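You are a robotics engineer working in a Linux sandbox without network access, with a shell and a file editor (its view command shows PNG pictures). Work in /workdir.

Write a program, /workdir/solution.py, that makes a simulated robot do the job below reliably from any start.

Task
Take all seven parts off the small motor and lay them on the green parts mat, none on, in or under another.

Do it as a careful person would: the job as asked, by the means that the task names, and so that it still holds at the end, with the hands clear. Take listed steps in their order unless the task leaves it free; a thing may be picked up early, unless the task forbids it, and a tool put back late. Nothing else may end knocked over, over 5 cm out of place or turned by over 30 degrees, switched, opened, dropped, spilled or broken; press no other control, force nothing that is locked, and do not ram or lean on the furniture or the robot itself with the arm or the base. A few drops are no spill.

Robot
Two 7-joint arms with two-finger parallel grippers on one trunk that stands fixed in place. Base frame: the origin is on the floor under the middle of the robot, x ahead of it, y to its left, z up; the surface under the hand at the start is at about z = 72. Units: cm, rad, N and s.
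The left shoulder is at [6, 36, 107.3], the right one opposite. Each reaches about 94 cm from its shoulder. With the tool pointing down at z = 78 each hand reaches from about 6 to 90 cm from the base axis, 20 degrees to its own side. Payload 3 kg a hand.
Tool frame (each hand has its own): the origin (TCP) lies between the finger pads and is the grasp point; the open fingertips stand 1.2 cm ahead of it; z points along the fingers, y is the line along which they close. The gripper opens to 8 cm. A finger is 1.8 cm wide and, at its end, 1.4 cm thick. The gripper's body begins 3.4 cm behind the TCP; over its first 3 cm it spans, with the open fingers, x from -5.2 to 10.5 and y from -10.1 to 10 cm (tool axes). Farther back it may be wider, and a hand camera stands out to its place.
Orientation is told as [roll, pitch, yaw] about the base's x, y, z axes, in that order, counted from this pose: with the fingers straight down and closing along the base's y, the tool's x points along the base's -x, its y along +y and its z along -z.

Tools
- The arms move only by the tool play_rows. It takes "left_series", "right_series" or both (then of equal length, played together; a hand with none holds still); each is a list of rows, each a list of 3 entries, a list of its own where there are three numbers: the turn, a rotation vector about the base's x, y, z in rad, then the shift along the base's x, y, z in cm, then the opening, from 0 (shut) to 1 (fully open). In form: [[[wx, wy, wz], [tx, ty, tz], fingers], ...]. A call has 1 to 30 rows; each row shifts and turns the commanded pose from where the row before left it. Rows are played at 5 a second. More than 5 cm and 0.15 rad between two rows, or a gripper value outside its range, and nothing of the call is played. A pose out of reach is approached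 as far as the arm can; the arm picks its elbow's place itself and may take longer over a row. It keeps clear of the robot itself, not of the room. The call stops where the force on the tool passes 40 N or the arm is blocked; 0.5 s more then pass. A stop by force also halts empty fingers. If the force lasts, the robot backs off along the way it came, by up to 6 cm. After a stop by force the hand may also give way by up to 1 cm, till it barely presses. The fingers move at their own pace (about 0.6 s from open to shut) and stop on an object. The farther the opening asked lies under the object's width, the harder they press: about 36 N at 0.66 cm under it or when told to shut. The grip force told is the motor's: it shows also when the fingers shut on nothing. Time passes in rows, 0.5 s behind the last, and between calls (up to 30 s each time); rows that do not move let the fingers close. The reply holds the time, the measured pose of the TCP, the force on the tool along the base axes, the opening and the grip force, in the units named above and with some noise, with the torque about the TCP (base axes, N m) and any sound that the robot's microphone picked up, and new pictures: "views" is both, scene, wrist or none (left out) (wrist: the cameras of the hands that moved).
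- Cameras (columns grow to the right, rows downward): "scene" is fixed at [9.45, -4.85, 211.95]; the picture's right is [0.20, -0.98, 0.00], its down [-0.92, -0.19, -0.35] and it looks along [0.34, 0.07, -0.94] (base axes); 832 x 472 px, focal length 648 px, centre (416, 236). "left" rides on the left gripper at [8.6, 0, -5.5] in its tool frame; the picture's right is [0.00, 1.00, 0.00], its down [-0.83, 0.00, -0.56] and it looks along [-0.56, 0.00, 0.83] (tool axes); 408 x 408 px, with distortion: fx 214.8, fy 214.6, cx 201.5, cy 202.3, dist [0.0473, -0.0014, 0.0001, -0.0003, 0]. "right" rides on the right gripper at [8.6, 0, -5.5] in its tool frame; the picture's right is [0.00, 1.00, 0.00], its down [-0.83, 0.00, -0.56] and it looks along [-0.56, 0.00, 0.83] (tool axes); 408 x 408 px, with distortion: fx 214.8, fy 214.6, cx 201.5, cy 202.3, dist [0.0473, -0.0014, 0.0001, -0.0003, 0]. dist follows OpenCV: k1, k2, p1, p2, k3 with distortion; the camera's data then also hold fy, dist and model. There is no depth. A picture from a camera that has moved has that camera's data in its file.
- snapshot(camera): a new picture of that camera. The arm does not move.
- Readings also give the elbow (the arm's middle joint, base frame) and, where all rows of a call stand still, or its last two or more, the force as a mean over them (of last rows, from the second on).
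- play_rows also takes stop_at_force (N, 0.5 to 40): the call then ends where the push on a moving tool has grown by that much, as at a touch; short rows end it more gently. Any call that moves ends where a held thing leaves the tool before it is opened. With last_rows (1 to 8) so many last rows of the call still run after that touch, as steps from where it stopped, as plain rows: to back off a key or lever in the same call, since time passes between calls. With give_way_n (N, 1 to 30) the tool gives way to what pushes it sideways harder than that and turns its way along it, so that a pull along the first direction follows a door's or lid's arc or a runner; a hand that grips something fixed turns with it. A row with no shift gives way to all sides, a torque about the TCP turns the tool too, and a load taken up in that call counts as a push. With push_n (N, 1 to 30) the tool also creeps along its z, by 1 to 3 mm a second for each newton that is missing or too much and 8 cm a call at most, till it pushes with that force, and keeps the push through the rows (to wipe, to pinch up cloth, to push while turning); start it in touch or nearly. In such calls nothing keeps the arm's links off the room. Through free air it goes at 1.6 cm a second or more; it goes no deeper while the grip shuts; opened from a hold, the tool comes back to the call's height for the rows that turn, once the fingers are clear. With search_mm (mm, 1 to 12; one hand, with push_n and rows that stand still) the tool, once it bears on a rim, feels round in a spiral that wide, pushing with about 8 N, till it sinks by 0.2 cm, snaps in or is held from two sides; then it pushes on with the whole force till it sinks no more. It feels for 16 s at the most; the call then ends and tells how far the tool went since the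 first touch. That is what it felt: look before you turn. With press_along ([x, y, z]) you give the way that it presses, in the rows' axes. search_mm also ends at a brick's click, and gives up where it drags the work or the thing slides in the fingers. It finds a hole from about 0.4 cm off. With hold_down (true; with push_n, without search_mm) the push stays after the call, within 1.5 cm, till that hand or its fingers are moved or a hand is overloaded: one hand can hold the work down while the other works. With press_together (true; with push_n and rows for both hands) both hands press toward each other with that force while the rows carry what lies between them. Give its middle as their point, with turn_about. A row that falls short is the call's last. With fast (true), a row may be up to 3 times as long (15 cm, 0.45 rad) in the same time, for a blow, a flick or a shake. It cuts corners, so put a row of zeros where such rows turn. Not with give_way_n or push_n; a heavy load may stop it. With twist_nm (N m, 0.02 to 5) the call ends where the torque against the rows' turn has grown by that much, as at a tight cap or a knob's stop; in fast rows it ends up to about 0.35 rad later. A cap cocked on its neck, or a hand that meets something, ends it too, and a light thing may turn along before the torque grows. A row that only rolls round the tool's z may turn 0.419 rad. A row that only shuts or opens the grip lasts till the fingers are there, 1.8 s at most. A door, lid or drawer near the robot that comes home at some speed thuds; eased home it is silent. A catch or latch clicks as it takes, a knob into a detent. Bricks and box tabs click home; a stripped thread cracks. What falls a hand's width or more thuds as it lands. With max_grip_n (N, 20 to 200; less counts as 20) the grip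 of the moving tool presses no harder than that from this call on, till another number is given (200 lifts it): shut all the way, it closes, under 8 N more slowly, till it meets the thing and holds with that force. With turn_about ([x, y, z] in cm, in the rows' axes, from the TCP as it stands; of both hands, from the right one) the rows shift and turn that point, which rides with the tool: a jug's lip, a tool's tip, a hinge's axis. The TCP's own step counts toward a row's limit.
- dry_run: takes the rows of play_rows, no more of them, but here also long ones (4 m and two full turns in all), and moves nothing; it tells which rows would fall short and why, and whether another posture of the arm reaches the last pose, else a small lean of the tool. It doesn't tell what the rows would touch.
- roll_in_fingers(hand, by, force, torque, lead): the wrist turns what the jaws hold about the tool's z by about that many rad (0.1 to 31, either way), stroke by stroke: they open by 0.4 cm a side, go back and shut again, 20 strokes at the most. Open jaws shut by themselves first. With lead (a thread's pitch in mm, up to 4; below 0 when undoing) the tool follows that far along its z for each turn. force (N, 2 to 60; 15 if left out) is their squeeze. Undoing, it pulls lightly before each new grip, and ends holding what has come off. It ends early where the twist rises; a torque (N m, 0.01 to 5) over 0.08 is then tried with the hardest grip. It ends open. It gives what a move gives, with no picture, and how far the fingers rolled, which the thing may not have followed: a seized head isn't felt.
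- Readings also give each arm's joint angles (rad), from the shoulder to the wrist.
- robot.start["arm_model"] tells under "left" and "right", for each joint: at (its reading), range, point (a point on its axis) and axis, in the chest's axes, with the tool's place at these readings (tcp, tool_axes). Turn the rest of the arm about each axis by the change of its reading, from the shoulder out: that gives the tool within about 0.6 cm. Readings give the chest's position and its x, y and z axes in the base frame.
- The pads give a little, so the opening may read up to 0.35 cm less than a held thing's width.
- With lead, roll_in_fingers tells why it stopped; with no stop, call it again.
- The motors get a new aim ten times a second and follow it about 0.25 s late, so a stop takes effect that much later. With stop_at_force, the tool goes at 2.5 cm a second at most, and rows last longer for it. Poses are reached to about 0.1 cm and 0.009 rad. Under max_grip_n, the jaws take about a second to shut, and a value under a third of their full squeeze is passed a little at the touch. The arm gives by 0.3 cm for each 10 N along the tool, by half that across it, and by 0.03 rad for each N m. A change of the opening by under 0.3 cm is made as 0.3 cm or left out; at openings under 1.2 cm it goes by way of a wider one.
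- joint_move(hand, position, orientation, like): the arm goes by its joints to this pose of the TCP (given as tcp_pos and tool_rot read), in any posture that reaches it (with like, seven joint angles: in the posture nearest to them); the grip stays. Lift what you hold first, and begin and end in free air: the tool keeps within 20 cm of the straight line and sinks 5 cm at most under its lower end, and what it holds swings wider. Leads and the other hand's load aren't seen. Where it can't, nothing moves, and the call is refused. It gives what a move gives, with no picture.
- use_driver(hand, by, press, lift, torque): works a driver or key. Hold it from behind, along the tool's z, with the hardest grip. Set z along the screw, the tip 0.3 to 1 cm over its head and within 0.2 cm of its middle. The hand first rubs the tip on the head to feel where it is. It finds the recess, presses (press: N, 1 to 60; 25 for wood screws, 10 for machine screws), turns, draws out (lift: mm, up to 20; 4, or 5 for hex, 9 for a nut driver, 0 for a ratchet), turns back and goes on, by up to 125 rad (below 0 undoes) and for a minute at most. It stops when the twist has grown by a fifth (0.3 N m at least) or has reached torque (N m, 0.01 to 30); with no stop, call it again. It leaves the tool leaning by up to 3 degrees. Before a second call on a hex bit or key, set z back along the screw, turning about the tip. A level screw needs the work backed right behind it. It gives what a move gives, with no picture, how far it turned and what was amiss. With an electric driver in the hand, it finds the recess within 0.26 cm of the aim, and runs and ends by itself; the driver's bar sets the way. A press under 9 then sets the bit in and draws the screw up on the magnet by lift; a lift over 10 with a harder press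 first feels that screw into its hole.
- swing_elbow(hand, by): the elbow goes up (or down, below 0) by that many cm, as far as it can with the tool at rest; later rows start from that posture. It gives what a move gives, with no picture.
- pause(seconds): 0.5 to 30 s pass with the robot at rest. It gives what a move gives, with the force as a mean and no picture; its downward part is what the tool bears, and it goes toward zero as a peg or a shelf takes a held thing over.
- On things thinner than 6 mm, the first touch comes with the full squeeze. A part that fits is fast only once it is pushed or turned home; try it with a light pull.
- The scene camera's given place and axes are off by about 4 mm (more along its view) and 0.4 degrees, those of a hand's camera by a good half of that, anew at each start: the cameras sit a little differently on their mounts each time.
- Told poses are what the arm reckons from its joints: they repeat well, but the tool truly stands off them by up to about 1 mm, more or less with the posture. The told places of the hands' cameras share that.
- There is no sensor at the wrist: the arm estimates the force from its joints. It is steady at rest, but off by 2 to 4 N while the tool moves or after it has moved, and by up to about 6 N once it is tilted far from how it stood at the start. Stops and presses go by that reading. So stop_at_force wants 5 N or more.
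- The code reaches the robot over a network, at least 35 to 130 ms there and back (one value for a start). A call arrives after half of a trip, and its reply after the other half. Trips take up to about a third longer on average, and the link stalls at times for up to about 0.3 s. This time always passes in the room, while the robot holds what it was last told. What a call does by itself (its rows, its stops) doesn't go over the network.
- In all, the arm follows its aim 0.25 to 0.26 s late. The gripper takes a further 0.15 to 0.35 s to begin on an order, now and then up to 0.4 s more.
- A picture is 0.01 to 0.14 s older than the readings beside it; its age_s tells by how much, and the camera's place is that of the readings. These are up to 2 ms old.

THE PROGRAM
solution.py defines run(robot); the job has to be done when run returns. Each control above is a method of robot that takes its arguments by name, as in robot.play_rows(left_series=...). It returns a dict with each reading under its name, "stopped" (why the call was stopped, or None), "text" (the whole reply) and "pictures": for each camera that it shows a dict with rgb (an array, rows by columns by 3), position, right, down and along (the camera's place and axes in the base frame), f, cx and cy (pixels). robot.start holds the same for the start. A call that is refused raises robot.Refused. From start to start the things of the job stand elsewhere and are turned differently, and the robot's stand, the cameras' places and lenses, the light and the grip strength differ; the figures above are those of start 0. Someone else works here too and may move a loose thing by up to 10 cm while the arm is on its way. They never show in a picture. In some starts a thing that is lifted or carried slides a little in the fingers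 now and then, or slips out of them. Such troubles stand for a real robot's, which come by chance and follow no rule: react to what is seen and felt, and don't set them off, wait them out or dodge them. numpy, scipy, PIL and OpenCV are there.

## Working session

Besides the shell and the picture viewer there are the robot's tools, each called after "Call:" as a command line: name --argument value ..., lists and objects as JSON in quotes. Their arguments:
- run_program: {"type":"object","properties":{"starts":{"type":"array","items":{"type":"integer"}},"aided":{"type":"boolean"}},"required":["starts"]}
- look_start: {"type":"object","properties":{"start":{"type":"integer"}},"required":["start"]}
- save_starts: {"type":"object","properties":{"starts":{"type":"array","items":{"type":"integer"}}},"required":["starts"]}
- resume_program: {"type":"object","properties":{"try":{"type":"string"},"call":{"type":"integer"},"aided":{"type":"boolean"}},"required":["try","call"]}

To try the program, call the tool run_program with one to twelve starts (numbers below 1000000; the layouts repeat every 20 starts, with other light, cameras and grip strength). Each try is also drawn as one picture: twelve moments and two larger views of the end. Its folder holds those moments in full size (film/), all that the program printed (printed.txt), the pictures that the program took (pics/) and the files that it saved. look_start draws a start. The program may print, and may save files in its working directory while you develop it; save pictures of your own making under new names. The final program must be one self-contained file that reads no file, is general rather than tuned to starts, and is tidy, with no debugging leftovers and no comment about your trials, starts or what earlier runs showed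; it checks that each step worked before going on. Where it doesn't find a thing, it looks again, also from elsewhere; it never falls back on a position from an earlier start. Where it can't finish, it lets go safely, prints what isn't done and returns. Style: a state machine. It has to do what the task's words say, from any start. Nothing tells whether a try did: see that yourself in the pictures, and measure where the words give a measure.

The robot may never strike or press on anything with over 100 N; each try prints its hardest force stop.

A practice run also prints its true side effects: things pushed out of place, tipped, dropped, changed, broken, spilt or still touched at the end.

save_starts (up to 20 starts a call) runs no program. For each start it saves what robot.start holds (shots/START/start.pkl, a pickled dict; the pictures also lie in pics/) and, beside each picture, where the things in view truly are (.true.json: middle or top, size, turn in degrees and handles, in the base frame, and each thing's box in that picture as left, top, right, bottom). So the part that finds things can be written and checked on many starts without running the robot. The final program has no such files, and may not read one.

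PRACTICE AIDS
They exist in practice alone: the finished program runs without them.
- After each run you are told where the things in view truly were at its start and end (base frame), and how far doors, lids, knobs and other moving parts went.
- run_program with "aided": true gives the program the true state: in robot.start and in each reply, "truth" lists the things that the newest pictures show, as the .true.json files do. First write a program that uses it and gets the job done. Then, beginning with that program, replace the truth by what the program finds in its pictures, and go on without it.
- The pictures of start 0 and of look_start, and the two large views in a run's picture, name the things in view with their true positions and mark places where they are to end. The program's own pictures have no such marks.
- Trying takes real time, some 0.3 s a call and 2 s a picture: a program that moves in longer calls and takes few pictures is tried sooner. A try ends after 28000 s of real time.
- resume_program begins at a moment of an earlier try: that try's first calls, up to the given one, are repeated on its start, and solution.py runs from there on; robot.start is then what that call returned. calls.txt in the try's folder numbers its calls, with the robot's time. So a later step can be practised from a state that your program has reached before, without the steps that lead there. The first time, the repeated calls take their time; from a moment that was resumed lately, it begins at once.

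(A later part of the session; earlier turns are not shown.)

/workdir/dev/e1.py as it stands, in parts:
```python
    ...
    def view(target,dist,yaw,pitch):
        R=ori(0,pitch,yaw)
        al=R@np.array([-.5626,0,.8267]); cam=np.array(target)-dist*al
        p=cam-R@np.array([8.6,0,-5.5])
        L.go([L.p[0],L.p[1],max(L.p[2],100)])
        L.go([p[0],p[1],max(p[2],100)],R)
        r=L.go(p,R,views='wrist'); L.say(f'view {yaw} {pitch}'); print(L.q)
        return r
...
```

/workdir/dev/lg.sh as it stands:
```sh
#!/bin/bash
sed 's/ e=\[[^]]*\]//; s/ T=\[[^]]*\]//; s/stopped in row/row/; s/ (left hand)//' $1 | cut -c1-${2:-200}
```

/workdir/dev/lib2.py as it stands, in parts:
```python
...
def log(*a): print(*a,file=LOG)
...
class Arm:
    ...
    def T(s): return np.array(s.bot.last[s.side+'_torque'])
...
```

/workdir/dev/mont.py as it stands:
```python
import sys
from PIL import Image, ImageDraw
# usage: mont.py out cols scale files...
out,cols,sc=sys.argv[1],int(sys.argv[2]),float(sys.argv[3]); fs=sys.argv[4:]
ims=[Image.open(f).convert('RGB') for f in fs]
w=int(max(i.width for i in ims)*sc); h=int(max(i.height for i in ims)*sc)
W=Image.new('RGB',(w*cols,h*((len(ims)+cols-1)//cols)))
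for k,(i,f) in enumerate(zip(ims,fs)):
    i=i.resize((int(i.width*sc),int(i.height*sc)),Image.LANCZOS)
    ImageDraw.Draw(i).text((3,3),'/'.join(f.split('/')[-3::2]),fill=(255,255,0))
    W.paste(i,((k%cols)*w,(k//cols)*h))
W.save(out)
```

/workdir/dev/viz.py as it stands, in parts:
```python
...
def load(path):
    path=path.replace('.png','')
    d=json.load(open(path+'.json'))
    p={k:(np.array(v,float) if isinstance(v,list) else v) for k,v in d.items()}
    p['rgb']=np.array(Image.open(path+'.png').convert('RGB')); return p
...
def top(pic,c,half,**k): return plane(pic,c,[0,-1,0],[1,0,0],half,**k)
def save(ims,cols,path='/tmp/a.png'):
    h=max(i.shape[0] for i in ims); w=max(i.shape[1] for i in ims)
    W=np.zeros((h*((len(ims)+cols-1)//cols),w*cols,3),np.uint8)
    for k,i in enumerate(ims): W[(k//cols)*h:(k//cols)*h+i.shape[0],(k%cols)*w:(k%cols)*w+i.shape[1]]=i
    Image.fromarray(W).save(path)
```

```bash
cd /workdir; dev/lg.sh runs/019_start8/log.txt 150
```

```text
=== 0 3.85 [58.6, 12.0, 86.2] -90.0 0
[3] t=450 hit p=[54.73 11.97 86.47] a=[ 0.   -1.58] w=2.01 g=0.1 F=[-3.   0.8  4.6] q3,7=[ 0.222 -1.026] STOP=row 7: the force on the tool changed by 
86.51 | 0.99 0.27 | 0.99 0.17 | 0.99 0.32 down 74.27
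=== 1 0 [50.7, -14.5, 74.0] -90.0 0
[13] t=465 hit p=[ 50.8  -14.56  75.07] a=[ 0.   -1.57] w=3.78 g=0.1 F=[0.2 0.8 2. ] q3,7=[ 0.248 -0.539] STOP=row 7: the force on the tool changed by
75.07 | 2.43 0.0 | 2.43 -0.1 | 2.43 -0.04 | 2.43 -0.11 | 2.43 0.01 | 2.43 -0.06 | 2.43 -0.07 | 2.43 0.16 | 2.43 0.01 down 75.09
=== 2 3.85 [50.5, -14.3, 74.0] -83.0 0
[29] t=483 hit p=[ 46.59 -14.85  74.18] a=[ 0.   -1.45] w=2.1 g=0.1 F=[-1.8  0.4  2.7] q3,7=[ 0.234 -0.347] STOP=row 7: the force on the tool changed 
74.17 | 0.99 0.19 | 0.99 0.25 | 0.99 0.12 | 0.99 0.18 | 0.99 0.22 | 0.99 0.21 | 0.99 0.22 LOST at 8.699999999999989
[38] t=493  p=[ 46.86 -14.43  80.06] a=[ 0.   -1.45] w=0.0 g=26.4 F=[-0.3 -0.7  2. ] q3,7=[ 0.283 -0.372] STOP=row 2: the held thing left the tool; th
=== 3 0 [50.8, -14.7, 74.0] -83.0 0
[43] t=500 hit p=[ 50.84 -14.65  75.07] a=[ 0.   -1.45] w=3.81 g=0.1 F=[1.3 0.  3.1] q3,7=[ 0.253 -0.414] STOP=row 7: the force on the tool changed by
75.1 | 2.4 -0.01 | 2.4 0.07 | 2.4 0.01 | 2.4 -0.09 | 2.4 -0.01 | 2.4 0.01 | 2.4 -0.01 | 2.4 0.02 | 2.4 0.08 down 75.14
=== 4 3.85 [50.5, -14.4, 74.0] -82.0 0
[59] t=518 hit p=[ 46.79 -15.    74.47] a=[ 0.   -1.43] w=2.1 g=0.0 F=[ 0.8 -0.7  2.8] q3,7=[ 0.258 -0.326] STOP=row 7: the force on the tool changed 
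74.47 | 0.99 0.22 | 0.99 0.24 | 0.99 0.25 | 1.05 0.04 LOST at 4.800000000000068
[65] t=524  p=[ 46.62 -18.79  79.98] a=[ 0.   -1.44] w=0.0 g=26.4 F=[ 1.  -0.4  1.3] q3,7=[ 0.293 -0.314] STOP=row 1: the held thing left the tool; th
=== 5 0 [50.5, -19.8, 74.0] -81.0 0
[70] t=530 hit p=[ 50.56 -19.83  76.83] a=[-0.   -1.42] w=3.81 g=0.0 F=[ 0.2 -1.1  3.4] q3,7=[ 0.276 -0.353] STOP=row 4: the force on the tool changed
76.83 LOST at 0.8000000000000682
[72] t=532  p=[ 50.51 -19.78  77.92] a=[-0.   -1.42] w=0.0 g=25.9 F=[ 0.8 -0.8  1.3] q3,7=[ 0.281 -0.353]
=== 6 3.85 [50.6, -19.8, 74.0] -81.0 0
74.1 | 0.99 0.14 | 0.99 0.19 | 0.99 0.31 | 0.99 0.09 | 0.99 0.18 | 0.99 0.26 | 0.99 0.34 | 0.99 0.21 | 0.99 0.12 down 74.11
=== 7 0 [50.6, -14.5, 74.0] -90.0 0
[93] t=558 hit p=[ 50.6  -14.54  76.85] a=[ 0.   -1.57] w=3.81 g=0.0 F=[0.8 0.6 3. ] q3,7=[ 0.305 -0.51 ] STOP=row 4: the force on the tool changed by
76.84 LOST at 0.7999999999999545
[95] t=560  p=[ 50.56 -14.51  77.92] a=[ 0.   -1.57] w=0.0 g=26.7 F=[ 0.5 -0.1  0.6] q3,7=[ 0.312 -0.511]
=== 8 3.85 [50.7, -14.5, 74.0] -90.0 0
[100] t=567 hit p=[ 46.81 -14.49  74.31] a=[-0.   -1.57] w=2.1 g=0.1 F=[-0.3  0.5  1.5] q3,7=[ 0.295 -0.442] STOP=row 7: the force on the tool changed
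74.31 | 0.99 0.28 | 0.99 0.27 | 0.99 0.21 | 0.99 0.38 | 0.99 0.3 | 0.99 0.15 | 0.99 0.29 | 0.99 0.32 | 0.99 0.26 down 74.31
=== 9 0 [50.6, -14.6, 74.0] -90.0 0
[116] t=585 hit p=[ 50.55 -14.65  76.82] a=[ 0.   -1.57] w=3.78 g=0.1 F=[0.3 0.1 3.6] q3,7=[ 0.314 -0.506] STOP=row 4: the force on the tool changed b
76.82 LOST at 0.8000000000000682
[118] t=588  p=[ 50.69 -14.51  78.  ] a=[ 0.   -1.57] w=0.0 g=26.9 F=[ 0.8 -0.3  1. ] q3,7=[ 0.321 -0.511]
=== 10 3.85 [50.6, -14.6, 74.0] -90.0 0
[123] t=594 hit p=[ 46.66 -14.66  74.22] a=[-0.   -1.57] w=2.07 g=0.0 F=[-2.4 -0.1  3. ] q3,7=[ 0.297 -0.428] STOP=row 7: the force on the tool change
74.21 LOST at 1.1000000000000227
[125] t=596  p=[ 46.89 -14.54  77.98] a=[ 0.   -1.56] w=0.0 g=26.9 F=[0.7 0.6 1.6] q3,7=[ 0.326 -0.443] STOP=row 2: the held thing left the tool; the 
=== 11 0 [50.7, -14.5, 74.0] -89.0 0
[130] t=602 hit p=[ 50.7  -14.51  76.81] a=[ 0.   -1.56] w=3.81 g=0.0 F=[ 0.2 -0.4  3.4] q3,7=[ 0.311 -0.487] STOP=row 4: the force on the tool change
76.84 LOST at 0.7999999999999545
[132] t=604  p=[ 50.74 -14.48  77.98] a=[ 0.   -1.56] w=0.0 g=26.1 F=[ 1.3 -0.4  0.5] q3,7=[ 0.318 -0.49 ]
=== 12 3.85 [50.7, -14.5, 74.0] -89.0 0
[137] t=610 hit p=[ 46.81 -14.62  74.21] a=[-0.   -1.56] w=2.1 g=0.0 F=[-0.6 -0.2  0.2] q3,7=[ 0.298 -0.417] STOP=row 7: the force on the tool changed
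74.22 | 0.99 0.41 | 0.99 0.28 | 0.99 0.25 | 0.99 0.09 | 0.99 0.35 | 0.99 0.26 | 0.99 0.26 | 0.99 0.21 | 0.99 0.21 down 74.26
=== 13 0 [50.6, -14.4, 74.0] -90.0 0
[153] t=629 hit p=[ 50.65 -14.51  75.08] a=[-0.   -1.57] w=3.78 g=0.1 F=[ 0.3 -0.3  2.2] q3,7=[ 0.311 -0.499] STOP=row 7: the force on the tool change
75.08 | 2.4 0.01 | 2.4 -0.21 | 2.4 0.13 LOST at 5.2000000000000455
[158] t=635  p=[ 50.63 -18.06  80.06] a=[-0.   -1.57] w=0.0 g=26.5 F=[ 1.1 -0.5  1.1] q3,7=[ 0.34  -0.494] STOP=row 4: the held thing left the tool; t
=== 14 3.85 [50.4, -14.1, 74.0] -78.0 0
[163] t=642 hit p=[ 46.55 -14.99  74.17] a=[ 0.   -1.36] w=2.07 g=0.0 F=[-0.8 -1.5  2.5] q3,7=[ 0.269 -0.236] STOP=row 7: the force on the tool change
74.16 | 0.99 0.27 | 0.99 0.19 | 0.99 0.31 | 0.99 0.3 | 0.99 0.25 | 0.99 0.28 | 0.99 0.1 | 0.99 0.24 | 0.99 0.16 down 74.15
=== 15 0 [50.7, -14.4, 74.0] -90.0 0
[179] t=660 hit p=[ 50.71 -14.36  76.82] a=[ 0.   -1.57] w=3.81 g=0.1 F=[0.7 0.  3.8] q3,7=[ 0.326 -0.504] STOP=row 4: the force on the tool changed b
76.81 LOST at 0.8000000000000682
[181] t=662  p=[ 50.73 -14.42  77.97] a=[ 0.   -1.57] w=0.0 g=26.0 F=[-0.5 -1.3  1.7] q3,7=[ 0.333 -0.506]
=== 16 3.85 [50.7, -14.4, 74.0] -90.0 0
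[186] t=669 hit p=[ 46.82 -14.4   74.19] a=[ 0.   -1.57] w=2.1 g=0.1 F=[0.1 0.1 0.5] q3,7=[ 0.309 -0.429] STOP=row 7: the force on the tool changed by
74.2 | 0.99 0.24 | 0.99 0.38 | 0.99 0.26 | 0.99 0.21 | 0.99 0.38 | 0.99 0.45 | 0.99 0.34 | 0.99 0.21 | 0.99 0.28 down 74.22
=== 17 0 [50.6, -14.5, 74.0] -90.0 0
[202] t=686 hit p=[ 50.57 -14.43  76.8 ] a=[-0.   -1.58] w=3.78 g=0.0 F=[ 0.6 -0.3  4.5] q3,7=[ 0.328 -0.501] STOP=row 4: the force on the tool change
76.81 LOST at 0.7000000000000455
[204] t=688  p=[ 50.6  -14.52  77.98] a=[-0.   -1.58] w=0.0 g=26.6 F=[ 0.5 -0.6  0.6] q3,7=[ 0.335 -0.504]
=== 18 3.85 [50.6, -14.5, 74.0] -90.0 0
[209] t=695 hit p=[ 46.74 -14.5   74.27] a=[-0.   -1.58] w=2.1 g=0.2 F=[ 0.2 -1.1  1.8] q3,7=[ 0.311 -0.428] STOP=row 7: the force on the tool changed
74.27 | 0.99 0.12 | 0.99 0.28 | 0.99 0.4 | 0.99 0.47 | 0.99 0.31 | 0.99 0.3 | 0.99 0.16 | 0.99 0.27 | 0.99 0.28 down 74.28
=== 19 0 [50.6, -14.5, 74.0] -90.0 0
[225] t=714 hit p=[ 50.71 -14.61  75.06] a=[-0.   -1.57] w=3.78 g=0.0 F=[ 0.  -0.4  1.6] q3,7=[ 0.312 -0.487] STOP=row 7: the force on the tool change
75.08 | 2.37 0.13 | 2.37 0.14 | 2.37 0.21 | 2.37 0.03 | 2.37 0.01 | 2.37 0.09 LOST at 7.100000000000023
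[233] t=722  p=[ 50.49 -17.54  79.99] a=[ 0.   -1.56] w=0.0 g=26.8 F=[ 0.8 -0.2  0.4] q3,7=[ 0.346 -0.485] STOP=row 3: the held thing left the tool; t
=== 20 3.85 [50.3, -13.7, 74.0] -80.0 0
73.86 LOST at 1.0
[240] t=730  p=[ 46.45 -14.36  77.94] a=[ 0.  -1.4] w=0.0 g=26.3 F=[ 0.7 -0.9  1. ] q3,7=[ 0.305 -0.278]
=== 21 0 [58.5, -17.3, 74.0] -76.0 0
[245] t=736 hit p=[ 58.48 -17.39  76.85] a=[-0.   -1.33] w=3.81 g=0.1 F=[ 0.9 -0.7  2.9] q3,7=[ 0.279 -0.391] STOP=row 4: the force on the tool change
76.85 LOST at 0.6999999999999318
[247] t=738  p=[ 58.53 -17.22  77.93] a=[-0.   -1.33] w=0.0 g=26.4 F=[ 1.9 -1.9  1.6] q3,7=[ 0.279 -0.387]
=== 22 3.85 [58.5, -17.3, 74.0] -76.0 0
[252] t=745 hit p=[ 54.76 -18.28  74.19] a=[ 0.   -1.33] w=2.07 g=0.0 F=[-2.5 -1.5  1.3] q3,7=[ 0.265 -0.325] STOP=row 7: the force on the tool change
74.18 | 0.99 0.36 | 0.99 0.33 | 0.99 0.37 | 0.99 0.29 | 0.99 0.24 | 0.99 0.29 | 0.99 0.18 | 0.99 0.18 | 0.99 0.17 down 74.22
=== 23 0 [50.7, -14.5, 74.0] -90.0 0
[268] t=763 hit p=[ 50.66 -14.46  76.83] a=[ 0.   -1.57] w=3.81 g=0.1 F=[0.1 0.2 2.3] q3,7=[ 0.326 -0.497] STOP=row 4: the force on the tool changed b
76.8 LOST at 0.7000000000000455
[270] t=765  p=[ 50.73 -14.52  77.98] a=[ 0.   -1.57] w=0.0 g=26.5 F=[ 0.5 -1.   0. ] q3,7=[ 0.328 -0.494]
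=== 24 3.85 [50.7, -14.5, 74.0] -90.0 0
[275] t=772 hit p=[ 46.75 -14.51  74.1 ] a=[-0.   -1.57] w=2.1 g=0.0 F=[-0.8 -0.4  2.9] q3,7=[ 0.305 -0.419] STOP=row 7: the force on the tool changed
74.09 | 0.99 0.33 | 0.99 0.32 | 0.99 0.27 | 0.99 0.31 | 0.99 0.27 | 0.99 0.44 | 0.99 0.24 | 0.99 0.29 | 0.99 0.4 down 74.1
=== 25 0 [50.7, -14.5, 74.0] -90.0 0
[291] t=790 hit p=[ 50.7  -14.51  76.84] a=[ 0.   -1.58] w=3.81 g=0.1 F=[0.3 0.2 3.4] q3,7=[ 0.325 -0.497] STOP=row 4: the force on the tool changed b
76.83 LOST at 0.6999999999999318
[293] t=792  p=[ 50.68 -14.5   77.98] a=[ 0.   -1.58] w=0.0 g=26.9 F=[ 0.3 -1.5  1.1] q3,7=[ 0.333 -0.499]
```

```bash
cd /workdir; ls runs/016_start8/pics/*.png | xargs -n1 basename | tr '\n' ' '; python - <<'EOF'
import sys,glob; sys.path.insert(0,'dev')
from viz import *
ims=[]
for run,M in [('016_start8',(58.6,12)),('016_start2',(48.6,22)),('016_start9',(43.6,17))]:
    f=sorted(glob.glob(f'runs/{run}/pics/*_left.png'))
    print(f[:6])
    k=1 if '000' in f[0] else 0
    for i in (k,k+2,k+3): ims.append(top(load(f[i]),[*M,87.8],7,res=26,grid=0))
for n,z in [(266,87.8),(267,87.8),(282,84.6),(283,84.6),(295,80.15),(296,80.15)]:
    ims.append(top(load(f'runs/016_start8/pics/{n}_left'),[58.6,12,z],7,res=26,grid=0))
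save(ims,5)
EOF
```

```text
000_left.png 000_right.png 000_scene.png 003_left.png 003_scene.png 004_left.png 008_left.png 009_left.png 046_left.png 050_left.png 051_left.png 054_left.png 055_left.png 059_left.png 059_scene.png 123_left.png 124_left.png 127_left.png 128_left.png 131_left.png 132_left.png 135_left.png 135_scene.png 190_left.png 191_left.png 194_left.png 195_left.png 197_left.png 198_left.png 201_left.png 201_scene.png 251_left.png 253_left.png 256_left.png 257_left.png 259_left.png 260_left.png 263_left.png 263_scene.png 266_left.png 267_left.png 279_left.png 279_scene.png 282_left.png 283_left.png 285_left.png 287_left.png 292_left.png 292_scene.png 295_left.png 296_left.png 306_left.png 306_scene.png ['runs/016_start8/pics/000_left.png', 'runs/016_start8/pics/003_left.png', 'runs/016_start8/pics/004_left.png', 'runs/016_start8/pics/008_left.png', 'runs/016_start8/pics/009_left.png', 'runs/016_start8/pics/046_left.png']
['runs/016_start2/pics/000_left.png', 'runs/016_start2/pics/003_left.png', 'runs/016_start2/pics/004_left.png', 'runs/016_start2/pics/008_left.png', 'runs/016_start2/pics/009_left.png', 'runs/016_start2/pics/044_left.png']
['runs/016_start9/pics/000_left.png', 'runs/016_start9/pics/003_left.png', 'runs/016_start9/pics/004_left.png', 'runs/016_start9/pics/008_left.png', 'runs/016_start9/pics/009_left.png', 'runs/016_start9/pics/044_left.png']
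```

View /tmp/a.png

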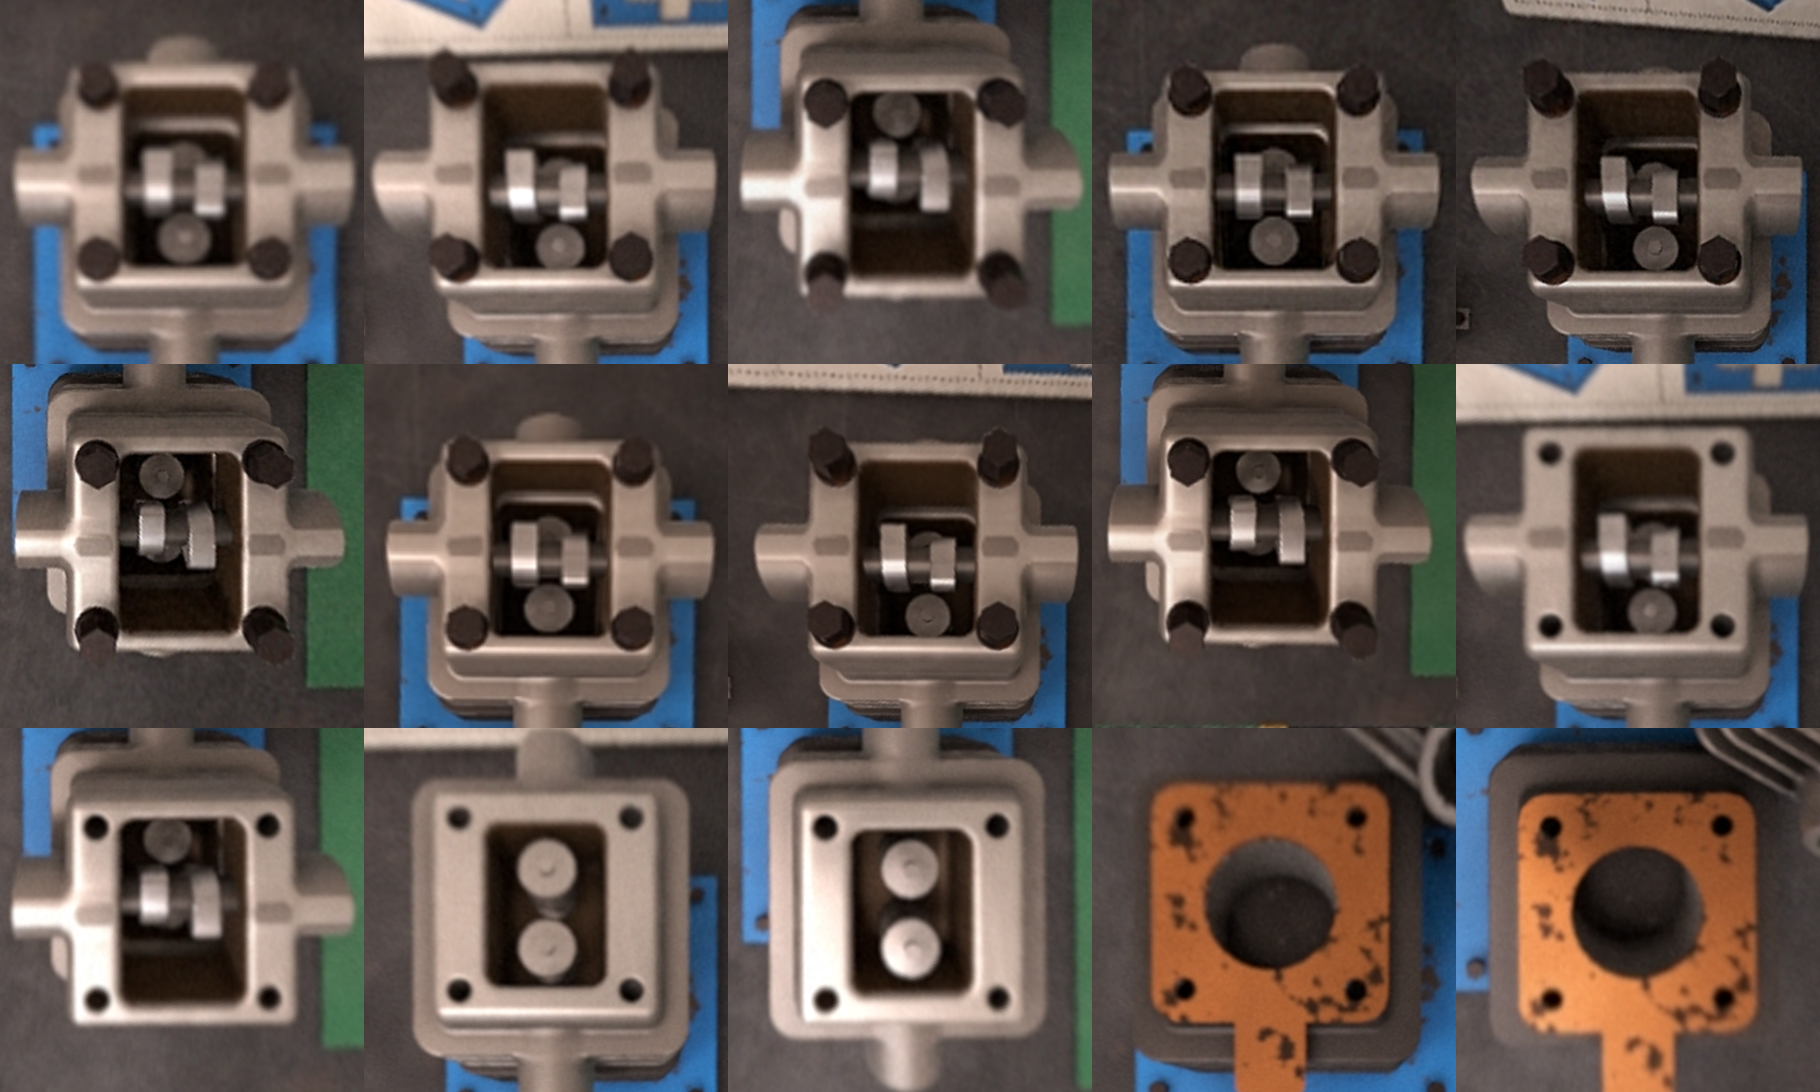

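```bash
cd /workdir; python dev/mont.py /tmp/a.png 4 1.15 $(ls runs/014_start8/pics/*_left.png | tail -10 | head -6) $(ls runs/017_start8/pics/*_left.png | tail -2)
```

```text
(no output)
```

View /tmp/a.png

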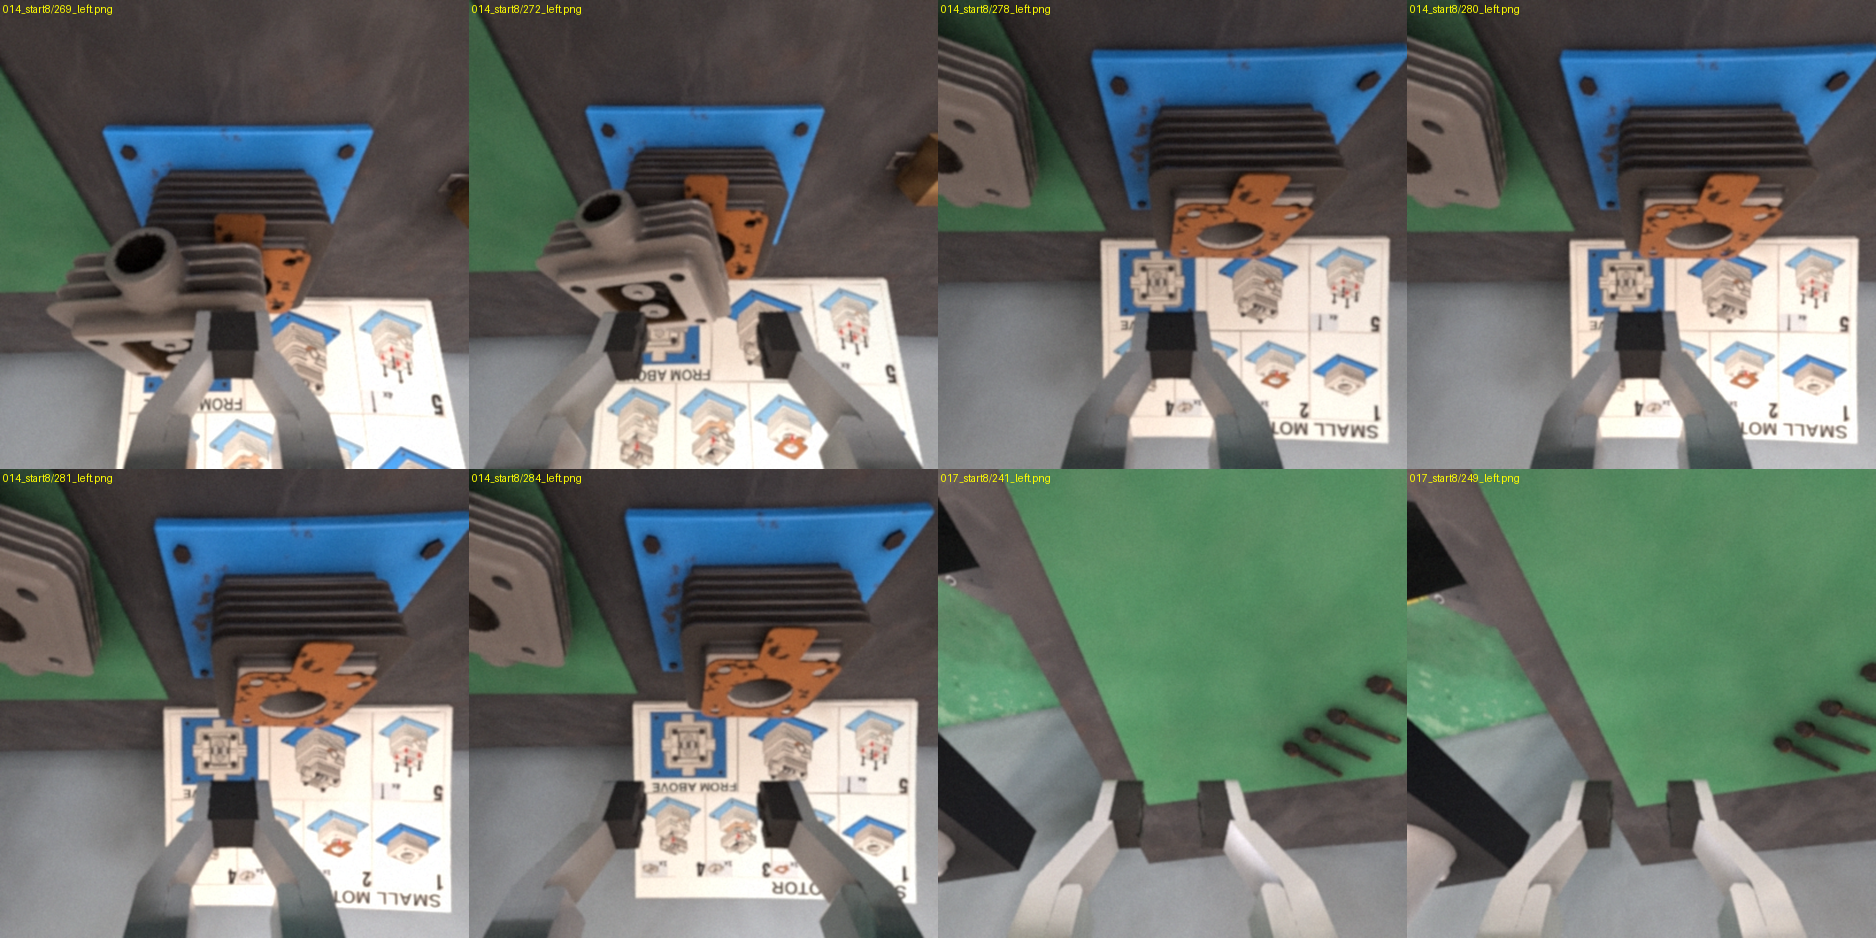

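```bash
mkdir -p /workdir/src; cd /workdir/src; cat > a_head.py <<'EOF'
"""Take the seven parts off the small motor and lay them apart on the green mat."""
import itertools
import math

import cv2
import numpy as np
from scipy.ndimage import map_coordinates
from scipy.optimize import least_squares
from scipy.spatial.transform import Rotation

PI = math.pi
UP = np.array([0.0, 0.0, 1.0])

TABLE = 72.0
MAT_TOP = TABLE + 0.4
BLOCK_TOP = TABLE + 8.0
HOLE_PITCH = 3.2


def vec(xy, z):
    return np.array([xy[0], xy[1], z], float)


def heading(angle):
    return np.array([math.cos(angle), math.sin(angle), 0.0])


def wrap(angle, period=2 * PI):
    return (angle + period / 2) % period - period / 2


def spin(rotvec):
    return Rotation.from_rotvec(rotvec).as_matrix()


class Pose:
    """A place and three axes (the columns of `axes`) in the base frame."""

    def __init__(self, place, axes):
        self.place, self.axes = np.array(place, float), axes

    @classmethod
    def level(cls, place, yaw):
        return cls(place, spin(yaw * UP))

    def points(self, local):
        return self.place + np.asarray(local, float) @ self.axes.T

    def local(self, points):
        return (points - self.place) @ self.axes

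    @property
    def yaw(self):
        return math.atan2(self.axes[1, 0], self.axes[0, 0])

    @property
    def tilt(self):
        return math.acos(np.clip(self.axes[2, 2], -1, 1))

EOF
cat > b_vision.py <<'EOF'

# ---------------------------------------------------------------- vision

class View:
    """A hand camera's picture together with the camera's geometry."""

    FINGER_ROWS = 0.645  # the fingers show below this share of the picture's height

    def __init__(self, picture, offset=(0.0, 0.0, 0.0)):
        self.axes = np.array([picture['right'], picture['down'], picture['along']], float).T
        self.place = np.array(picture['position'], float) + self.axes @ offset
        self.lens = np.array([[picture['f'], 0, picture['cx']],
                              [0, picture.get('fy', picture['f']), picture['cy']], [0, 0, 1]], float)
        self.dist = np.array(picture.get('dist', np.zeros(5)), float)
        rgb = cv2.GaussianBlur(np.asarray(picture['rgb'], np.float32), (0, 0), 0.7) + 8
        red, green, blue = cv2.split(rgb)
        self.layers = {'light': np.log(red),
                       'copper': np.clip((red - blue) / (red + blue), 0.22, 0.45),
                       'green': (green - np.maximum(red, blue)) / green,
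                       'blue': (blue - red) / (blue + red)}

    def pixels(self, points):
        """Column and row of each point, and whether the picture shows it."""
        local = (points - self.place) @ self.axes
        x, y = (local[..., i] / np.maximum(local[..., 2], 0.1) for i in (0, 1))
        k1, k2, p1, p2, k3 = self.dist
        r2 = np.minimum(x * x + y * y, 4)
        gain = 1 + r2 * (k1 + r2 * (k2 + r2 * k3))
        column = self.lens[0, 0] * (x * gain + 2 * p1 * x * y + p2 * (r2 + 2 * x * x)) + self.lens[0, 2]
        row = self.lens[1, 1] * (y * gain + 2 * p2 * x * y + p1 * (r2 + 2 * y * y)) + self.lens[1, 2]
        height, width = self.layers['light'].shape
        shown = (column >= 0) & (column <= width - 1) & (row >= 0) & (row <= height * self.FINGER_ROWS)
        return column, row, shown

    def sample(self, layer, points):
        column, row, shown = self.pixels(points)
        return map_coordinates(self.layers[layer], [row, column], order=1, mode='nearest'), shown


def level_grid(middle, half, step):
    """A square of points at the height of `middle`; rows run along x, columns along y."""
    ticks = np.arange(-round(half / step), round(half / step) + 1) * step
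    x, y = np.meshgrid(ticks, ticks, indexing='ij')
    return np.dstack([x, y, np.zeros_like(x)]) + middle


def box(a, b, half_a, half_b, radius=0.0):
    """Signed distance from a rounded box about the origin."""
    da, db = abs(a) - half_a + radius, abs(b) - half_b + radius
    return np.hypot(np.maximum(da, 0), np.maximum(db, 0)) + np.minimum(np.maximum(da, db), 0) - radius


def holes(a, b, radius=0.47):
    return np.hypot(abs(a) - HOLE_PITCH, abs(b) - HOLE_PITCH) - radius


def draw_housing(a, b, hole=0.47):
    bright = np.minimum(holes(a, b, hole), box(a, b, 3.38, 2.3, 0.5))
    return bright, (box(a, b, 4.25, 4.25, 0.6) < 0) & (box(a, b, 2.1, 1.75) > 0)


def draw_bolted_housing(a, b):
    return draw_housing(a, b, 0.85)


def draw_head(a, b):
    caps = 1.05 - np.hypot(abs(a) - 1.5, b)
    return np.minimum(holes(a, b), np.maximum(box(a, b, 3.1, 2.2, 0.5), caps)), box(a, b, 4.2, 4.2, 0.6) < 0


def draw_gasket(a, b):
    outline = np.minimum(box(a, b, 4.4, 4.4, 0.9), box(a + 5.2, b, 2.0, 1.3, 0.3))
    return np.minimum.reduce([-outline, np.hypot(a, b) - 2.4, holes(a, b)]), outline < 0.9


class Face:
    """The look of one flat face. `draw` tells how far inside the bright area a point is, and if it counts."""

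    STEP = 0.2

    def __init__(self, draw, half, layer='light', period=PI):
        self.draw, self.half, self.layer, self.period = draw, half, layer, period
        grid = level_grid(np.zeros(3), half, self.STEP)
        shade, counts = self.shade(grid)
        self.points, self.values = grid[counts], standardised(shade[counts])

    def shade(self, points):
        bright, counts = self.draw(points[..., 0], points[..., 1])
        return np.clip(0.5 + bright / 0.35, 0, 1).astype(np.float32), counts

    def search(self, view, middle, reach):
        """The level pose at the height of `middle` that matches the picture best, and its score."""
        step = 1.5 * self.STEP
        grid = level_grid(middle, reach + self.half, step)
        image, shown = view.sample(self.layer, grid)
        patch = level_grid(np.zeros(3), self.half, step)
        best = (-1.0, None)
        for yaw in np.arange(0, self.period, PI / 18):
            shade, counts = self.shade(patch @ spin(yaw * UP))
            mask = counts.astype(np.float32)
            score = cv2.matchTemplate(image, shade, cv2.TM_CCOEFF_NORMED, mask=mask)
            seen = cv2.matchTemplate(shown.astype(np.float32), mask, cv2.TM_CCORR) / mask.sum()
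            score = np.where(np.isfinite(score) & (score < 1) & (seen > 0.95), score, -1)
            i, j = np.unravel_index(score.argmax(), score.shape)
            if score[i, j] > best[0]:
                best = (score[i, j], Pose.level(grid[i + len(patch) // 2, j + len(patch) // 2], yaw))
        return best

    def misfit(self, view, pose):
        return standardised(view.sample(self.layer, pose.points(self.points))[0]) - self.values

    def score(self, view, pose):
        """Correlation of the picture with the face at this pose."""
        return 1 - np.mean(self.misfit(view, pose) ** 2) / 2

    def fit(self, views, pose, level):
        """Refine a pose in all the views together; a level pose stays level."""
        def moved(change):
            turn = change[3] * UP if level else change[3:]
            return Pose(pose.place + change[:3], spin(turn / 4) @ pose.axes)

        def misfits(change):
            return np.concatenate([self.misfit(view, moved(change - 1)) for view in views])

        solved = least_squares(misfits, np.ones(4 if level else 6), diff_step=0.02, xtol=1e-3, max_nfev=25)
        pose = moved(solved.x - 1)
        return np.mean([self.score(view, pose) for view in views]), pose


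def standardised(values):
    return (values - values.mean()) / (values.std() + 1e-4)


BOLTED_FACE = Face(draw_bolted_housing, 4.4)
HOUSING_FACE = Face(draw_housing, 4.4)
HEAD_FACE = Face(draw_head, 4.4)
GASKET_FACE = Face(draw_gasket, 8.0, 'copper', 2 * PI)
EOF
cat > ../dev/t1.py <<'EOF'
import sys,glob,time; sys.path.insert(0,'/workdir/dev')
from viz import load
exec(open('/workdir/src/a_head.py').read()+open('/workdir/src/b_vision.py').read())
np.set_printoptions(precision=2,suppress=True)
def pair(files,face,M,z):
    out=[]
    for f in files:
        v=View(load(f)); t=time.time()
        s,p=face.search(v,vec(M,z)+[1,-1,0],4)
        s2,p=face.fit([v],p,True); out.append((v,p))
        print('   ',f[-12:],round(s,2),round(s2,2),p.place-vec(M,z),round(math.degrees(wrap(p.yaw,face.period)),1),round(time.time()-t,2))
    mean=np.mean([p.place for v,p in out],0); mean[2]=z
    print('mean err',(mean-vec(M,z))[:2],'offset',np.mean([v.axes.T@(mean-p.place) for v,p in out],0))
for run,M in [('016_start8',(58.6,12)),('016_start2',(48.6,22)),('016_start9',(43.6,17))]:
    print(run)
    pair([f'/workdir/runs/{run}/pics/00{n}_left' for n in (8,9)],BOLTED_FACE,M,87.8)
M=(58.6,12)
for ns,face,z in [((266,267),HOUSING_FACE,87.8),((282,283),HEAD_FACE,84.6),((295,296),GASKET_FACE,80.15)]:
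    pair([f'/workdir/runs/016_start8/pics/{n}_left' for n in ns],face,M,z)
EOF
python ../dev/t1.py
```

```text
016_start8
    ics/008_left 0.78 0.84 [0.05 0.   0.36] 0.5 0.04
    ics/009_left 0.84 0.87 [0.11 0.04 0.43] 0.4 0.04
mean err [0.08 0.02] offset [ 0.01 -0.19  0.35]
016_start2
    ics/008_left 0.79 0.82 [ 0.12  0.09 -0.13] 0.4 0.05
    ics/009_left 0.82 0.85 [0.17 0.16 0.09] 0.5 0.04
mean err [0.14 0.12] offset [0.02 0.04 0.  ]
016_start9
    ics/008_left 0.75 0.83 [ 0.14 -0.14 -0.52] -0.4 0.04
    ics/009_left 0.8 0.86 [ 0.09  0.16 -0.38] 0.1 0.04
mean err [0.12 0.01] offset [ 0.15  0.27 -0.36]
    ics/266_left 0.82 0.88 [-0.04 -0.01  0.38] 0.1 0.04
    ics/267_left 0.83 0.91 [0.15 0.09 0.39] 0.6 0.04
mean err [0.05 0.04] offset [ 0.01 -0.13  0.38]
    ics/282_left 0.9 0.94 [-0.06 -0.07  0.37] 0.2 0.04
    ics/283_left 0.86 0.93 [0.18 0.07 0.44] 0.4 0.04
mean err [ 0.06 -0.  ] offset [ 0.03 -0.11  0.41]
    ics/295_left 0.88 0.95 [-0.   -0.01  0.6 ] 0.2 0.13
    ics/296_left 0.89 0.95 [0.24 0.07 0.53] 0.3 0.1
mean err [0.12 0.03] offset [-0.   -0.21  0.54]
```

```bash
cd /workdir; cat > dev/t2.py <<'EOF'
import sys,glob,time,json; sys.path.insert(0,'/workdir/dev')
from viz import load,save
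exec(open('/workdir/src/a_head.py').read()+open('/workdir/src/b_vision.py').read())
np.set_printoptions(precision=2,suppress=True)
def truth(s):
    t={}
    for f in glob.glob(f'shots/{s}/pics/*.true.json'):
        d=json.load(open(f)); d=d['things'] if isinstance(d,dict) else d
        for o in d: t[o['name']]=o
    return np.array(t['finned head']['centre'][:2]),np.array(t['green parts mat']['top'][:2])
ims=[]
for s in range(20):
    M,mat=truth(s)
    line=f'{s:2d} '
    for c in ('left','right'):
        p=load(f'shots/{s}/pics/000_{c}'); v=View(p)
        for nm,pt,h in (('mat',vec(mat,72.4),14),('tab',vec(mat+[0,-27],72),5),('tab',vec(M+[-3,13],72),2)):
            g,sh=v.sample('green',level_grid(pt,h,.5))
            if sh.sum()>30: line+=f' {c[0]}{nm} {np.percentile(g[sh],[2,98])}'
        if c=='left':
            t=time.time(); sc,po=BOLTED_FACE.search(v,vec(v.place,87.8)+[10,0,0],28)
            sc2,po=BOLTED_FACE.fit([v],po,True)
            line+=f' motor {sc:.2f} {sc2:.2f} {po.place-vec(M,87.8)} cam {v.place-vec(M,87.8)}'
    print(line)
EOF
python dev/t2.py
```

```text
 0  lmat [-0.27  0.1 ] ltab [-0.15 -0.11] motor 0.72 0.85 [ 0.32 -0.4  -0.41] cam [-14.54  18.61  21.23] rmat [0.3  0.34] rtab [-0.12 -0.07]
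 1  lmat [0.25 0.28] ltab [-0.14 -0.11] motor 0.83 0.84 [0.14 0.01 0.28] cam [-29.37  12.27  30.86] rmat [0.26 0.29] rtab [-0.12 -0.07]
 2  lmat [0.27 0.31] ltab [-0.14 -0.08] motor 0.85 0.87 [ 0.21  0.04 -0.17] cam [-12.08   8.5   21.19] rmat [0.28 0.31] rtab [-0.15 -0.12]
 3  lmat [-0.38  0.26] ltab [-0.18 -0.12] motor 0.53 0.50 [10.89 -4.32 -1.33] cam [-12.72  22.22  27.29] rmat [0.25 0.27] rtab [-0.11 -0.08]
 4  ltab [-0.11 -0.06] motor 0.50 0.49 [20.1  -0.49 -1.28] cam [ 1.29 15.63 20.14] rmat [0.26 0.28] rtab [-0.07 -0.04]
 5  ltab [-0.07 -0.04] motor 0.52 0.46 [23.77 -1.33  0.42] cam [-6.58 24.71 29.4 ] rmat [0.25 0.28]
 6  ltab [-0.07 -0.04] motor 0.57 0.55 [18.47 -4.48  0.49] cam [-1.39 18.01 23.33] rmat [0.24 0.27] rtab [-0.04 -0.02]
 7  lmat [-0.21  0.26] ltab [-0.08 -0.05] motor 0.81 0.86 [ 0.22 -0.27 -0.21] cam [-17.92  16.57  21.34] rmat [0.22 0.26] rtab [-0.08 -0.01]
 8  lmat [0.2 0.3] ltab [-0.14 -0.09] motor 0.85 0.88 [ 0.21 -0.1   0.29] cam [-14.2   11.27  22.87] rmat [0.28 0.31] rtab [-0.16 -0.11]
 9  ltab [-0.17 -0.12] motor 0.45 0.41 [18.43  5.58  0.27] cam [-1.56 26.04 22.71] rmat [0.27 0.3 ] rtab [-0.14 -0.11] rtab [-0.17 -0.13]
10  motor 0.50 0.47 [24.12 10.4   0.79] cam [ 5.22 22.81 20.15] rmat [0.22 0.26] rtab [-0.07 -0.01]
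11  ltab [-0.09 -0.03] motor 0.47 0.47 [-6.02 13.37  0.94] cam [-11.63  24.19  20.13] rmat [0.21 0.24] rtab [-0.09 -0.05]
12  lmat [-0.23  0.29] ltab [-0.13 -0.09] motor 0.83 0.87 [ 0.3  -0.35 -0.35] cam [-13.58  18.74  24.79] rmat [0.28 0.31] rtab [-0.12 -0.06]
13  lmat [-0.11  0.3 ] ltab [-0.1  -0.06] motor 0.82 0.86 [-0.13  0.06  0.12] cam [-11.45  15.79  24.5 ] rmat [0.26 0.29] rtab [-0.07 -0.03]
14  lmat [0.25 0.28] ltab [-0.09 -0.07] motor 0.84 0.86 [-0.16 -0.18 -0.1 ] cam [-8.98  9.11 28.04] rmat [0.24 0.27] rtab [-0.09 -0.06]
15  lmat [0.22 0.25] ltab [-0.08 -0.04] motor 0.76 0.85 [-0.18 -0.19  0.22] cam [-20.74  11.7   20.77] rmat [0.23 0.26] rtab [-0.09 -0.03]
16  lmat [0.28 0.31] ltab [-0.13 -0.09] motor 0.84 0.87 [ 0.3   0.17 -0.4 ] cam [-18.9    6.44  25.19] rmat [0.29 0.32] rtab [-0.15 -0.11]
17  lmat [-0.17  0.32] ltab [-0.16 -0.11] motor 0.81 0.85 [ 0.2  -0.38 -0.46] cam [-20.22  17.14  23.39] rmat [0.25 0.29] rtab [-0.17 -0.09]
18  lmat [0.26 0.29] ltab [-0.06 -0.01] motor 0.86 0.88 [-0.44 -0.49 -0.35] cam [-17.76  15.95  29.  ] rmat [0.27 0.3 ]
19  lmat [-0.14  0.33] ltab [-0.13 -0.09] motor 0.85 0.87 [-0.43 -0.2   0.4 ] cam [-10.31  12.54  20.6 ] rmat [0.27 0.31] rtab [-0.09 -0.03]
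```

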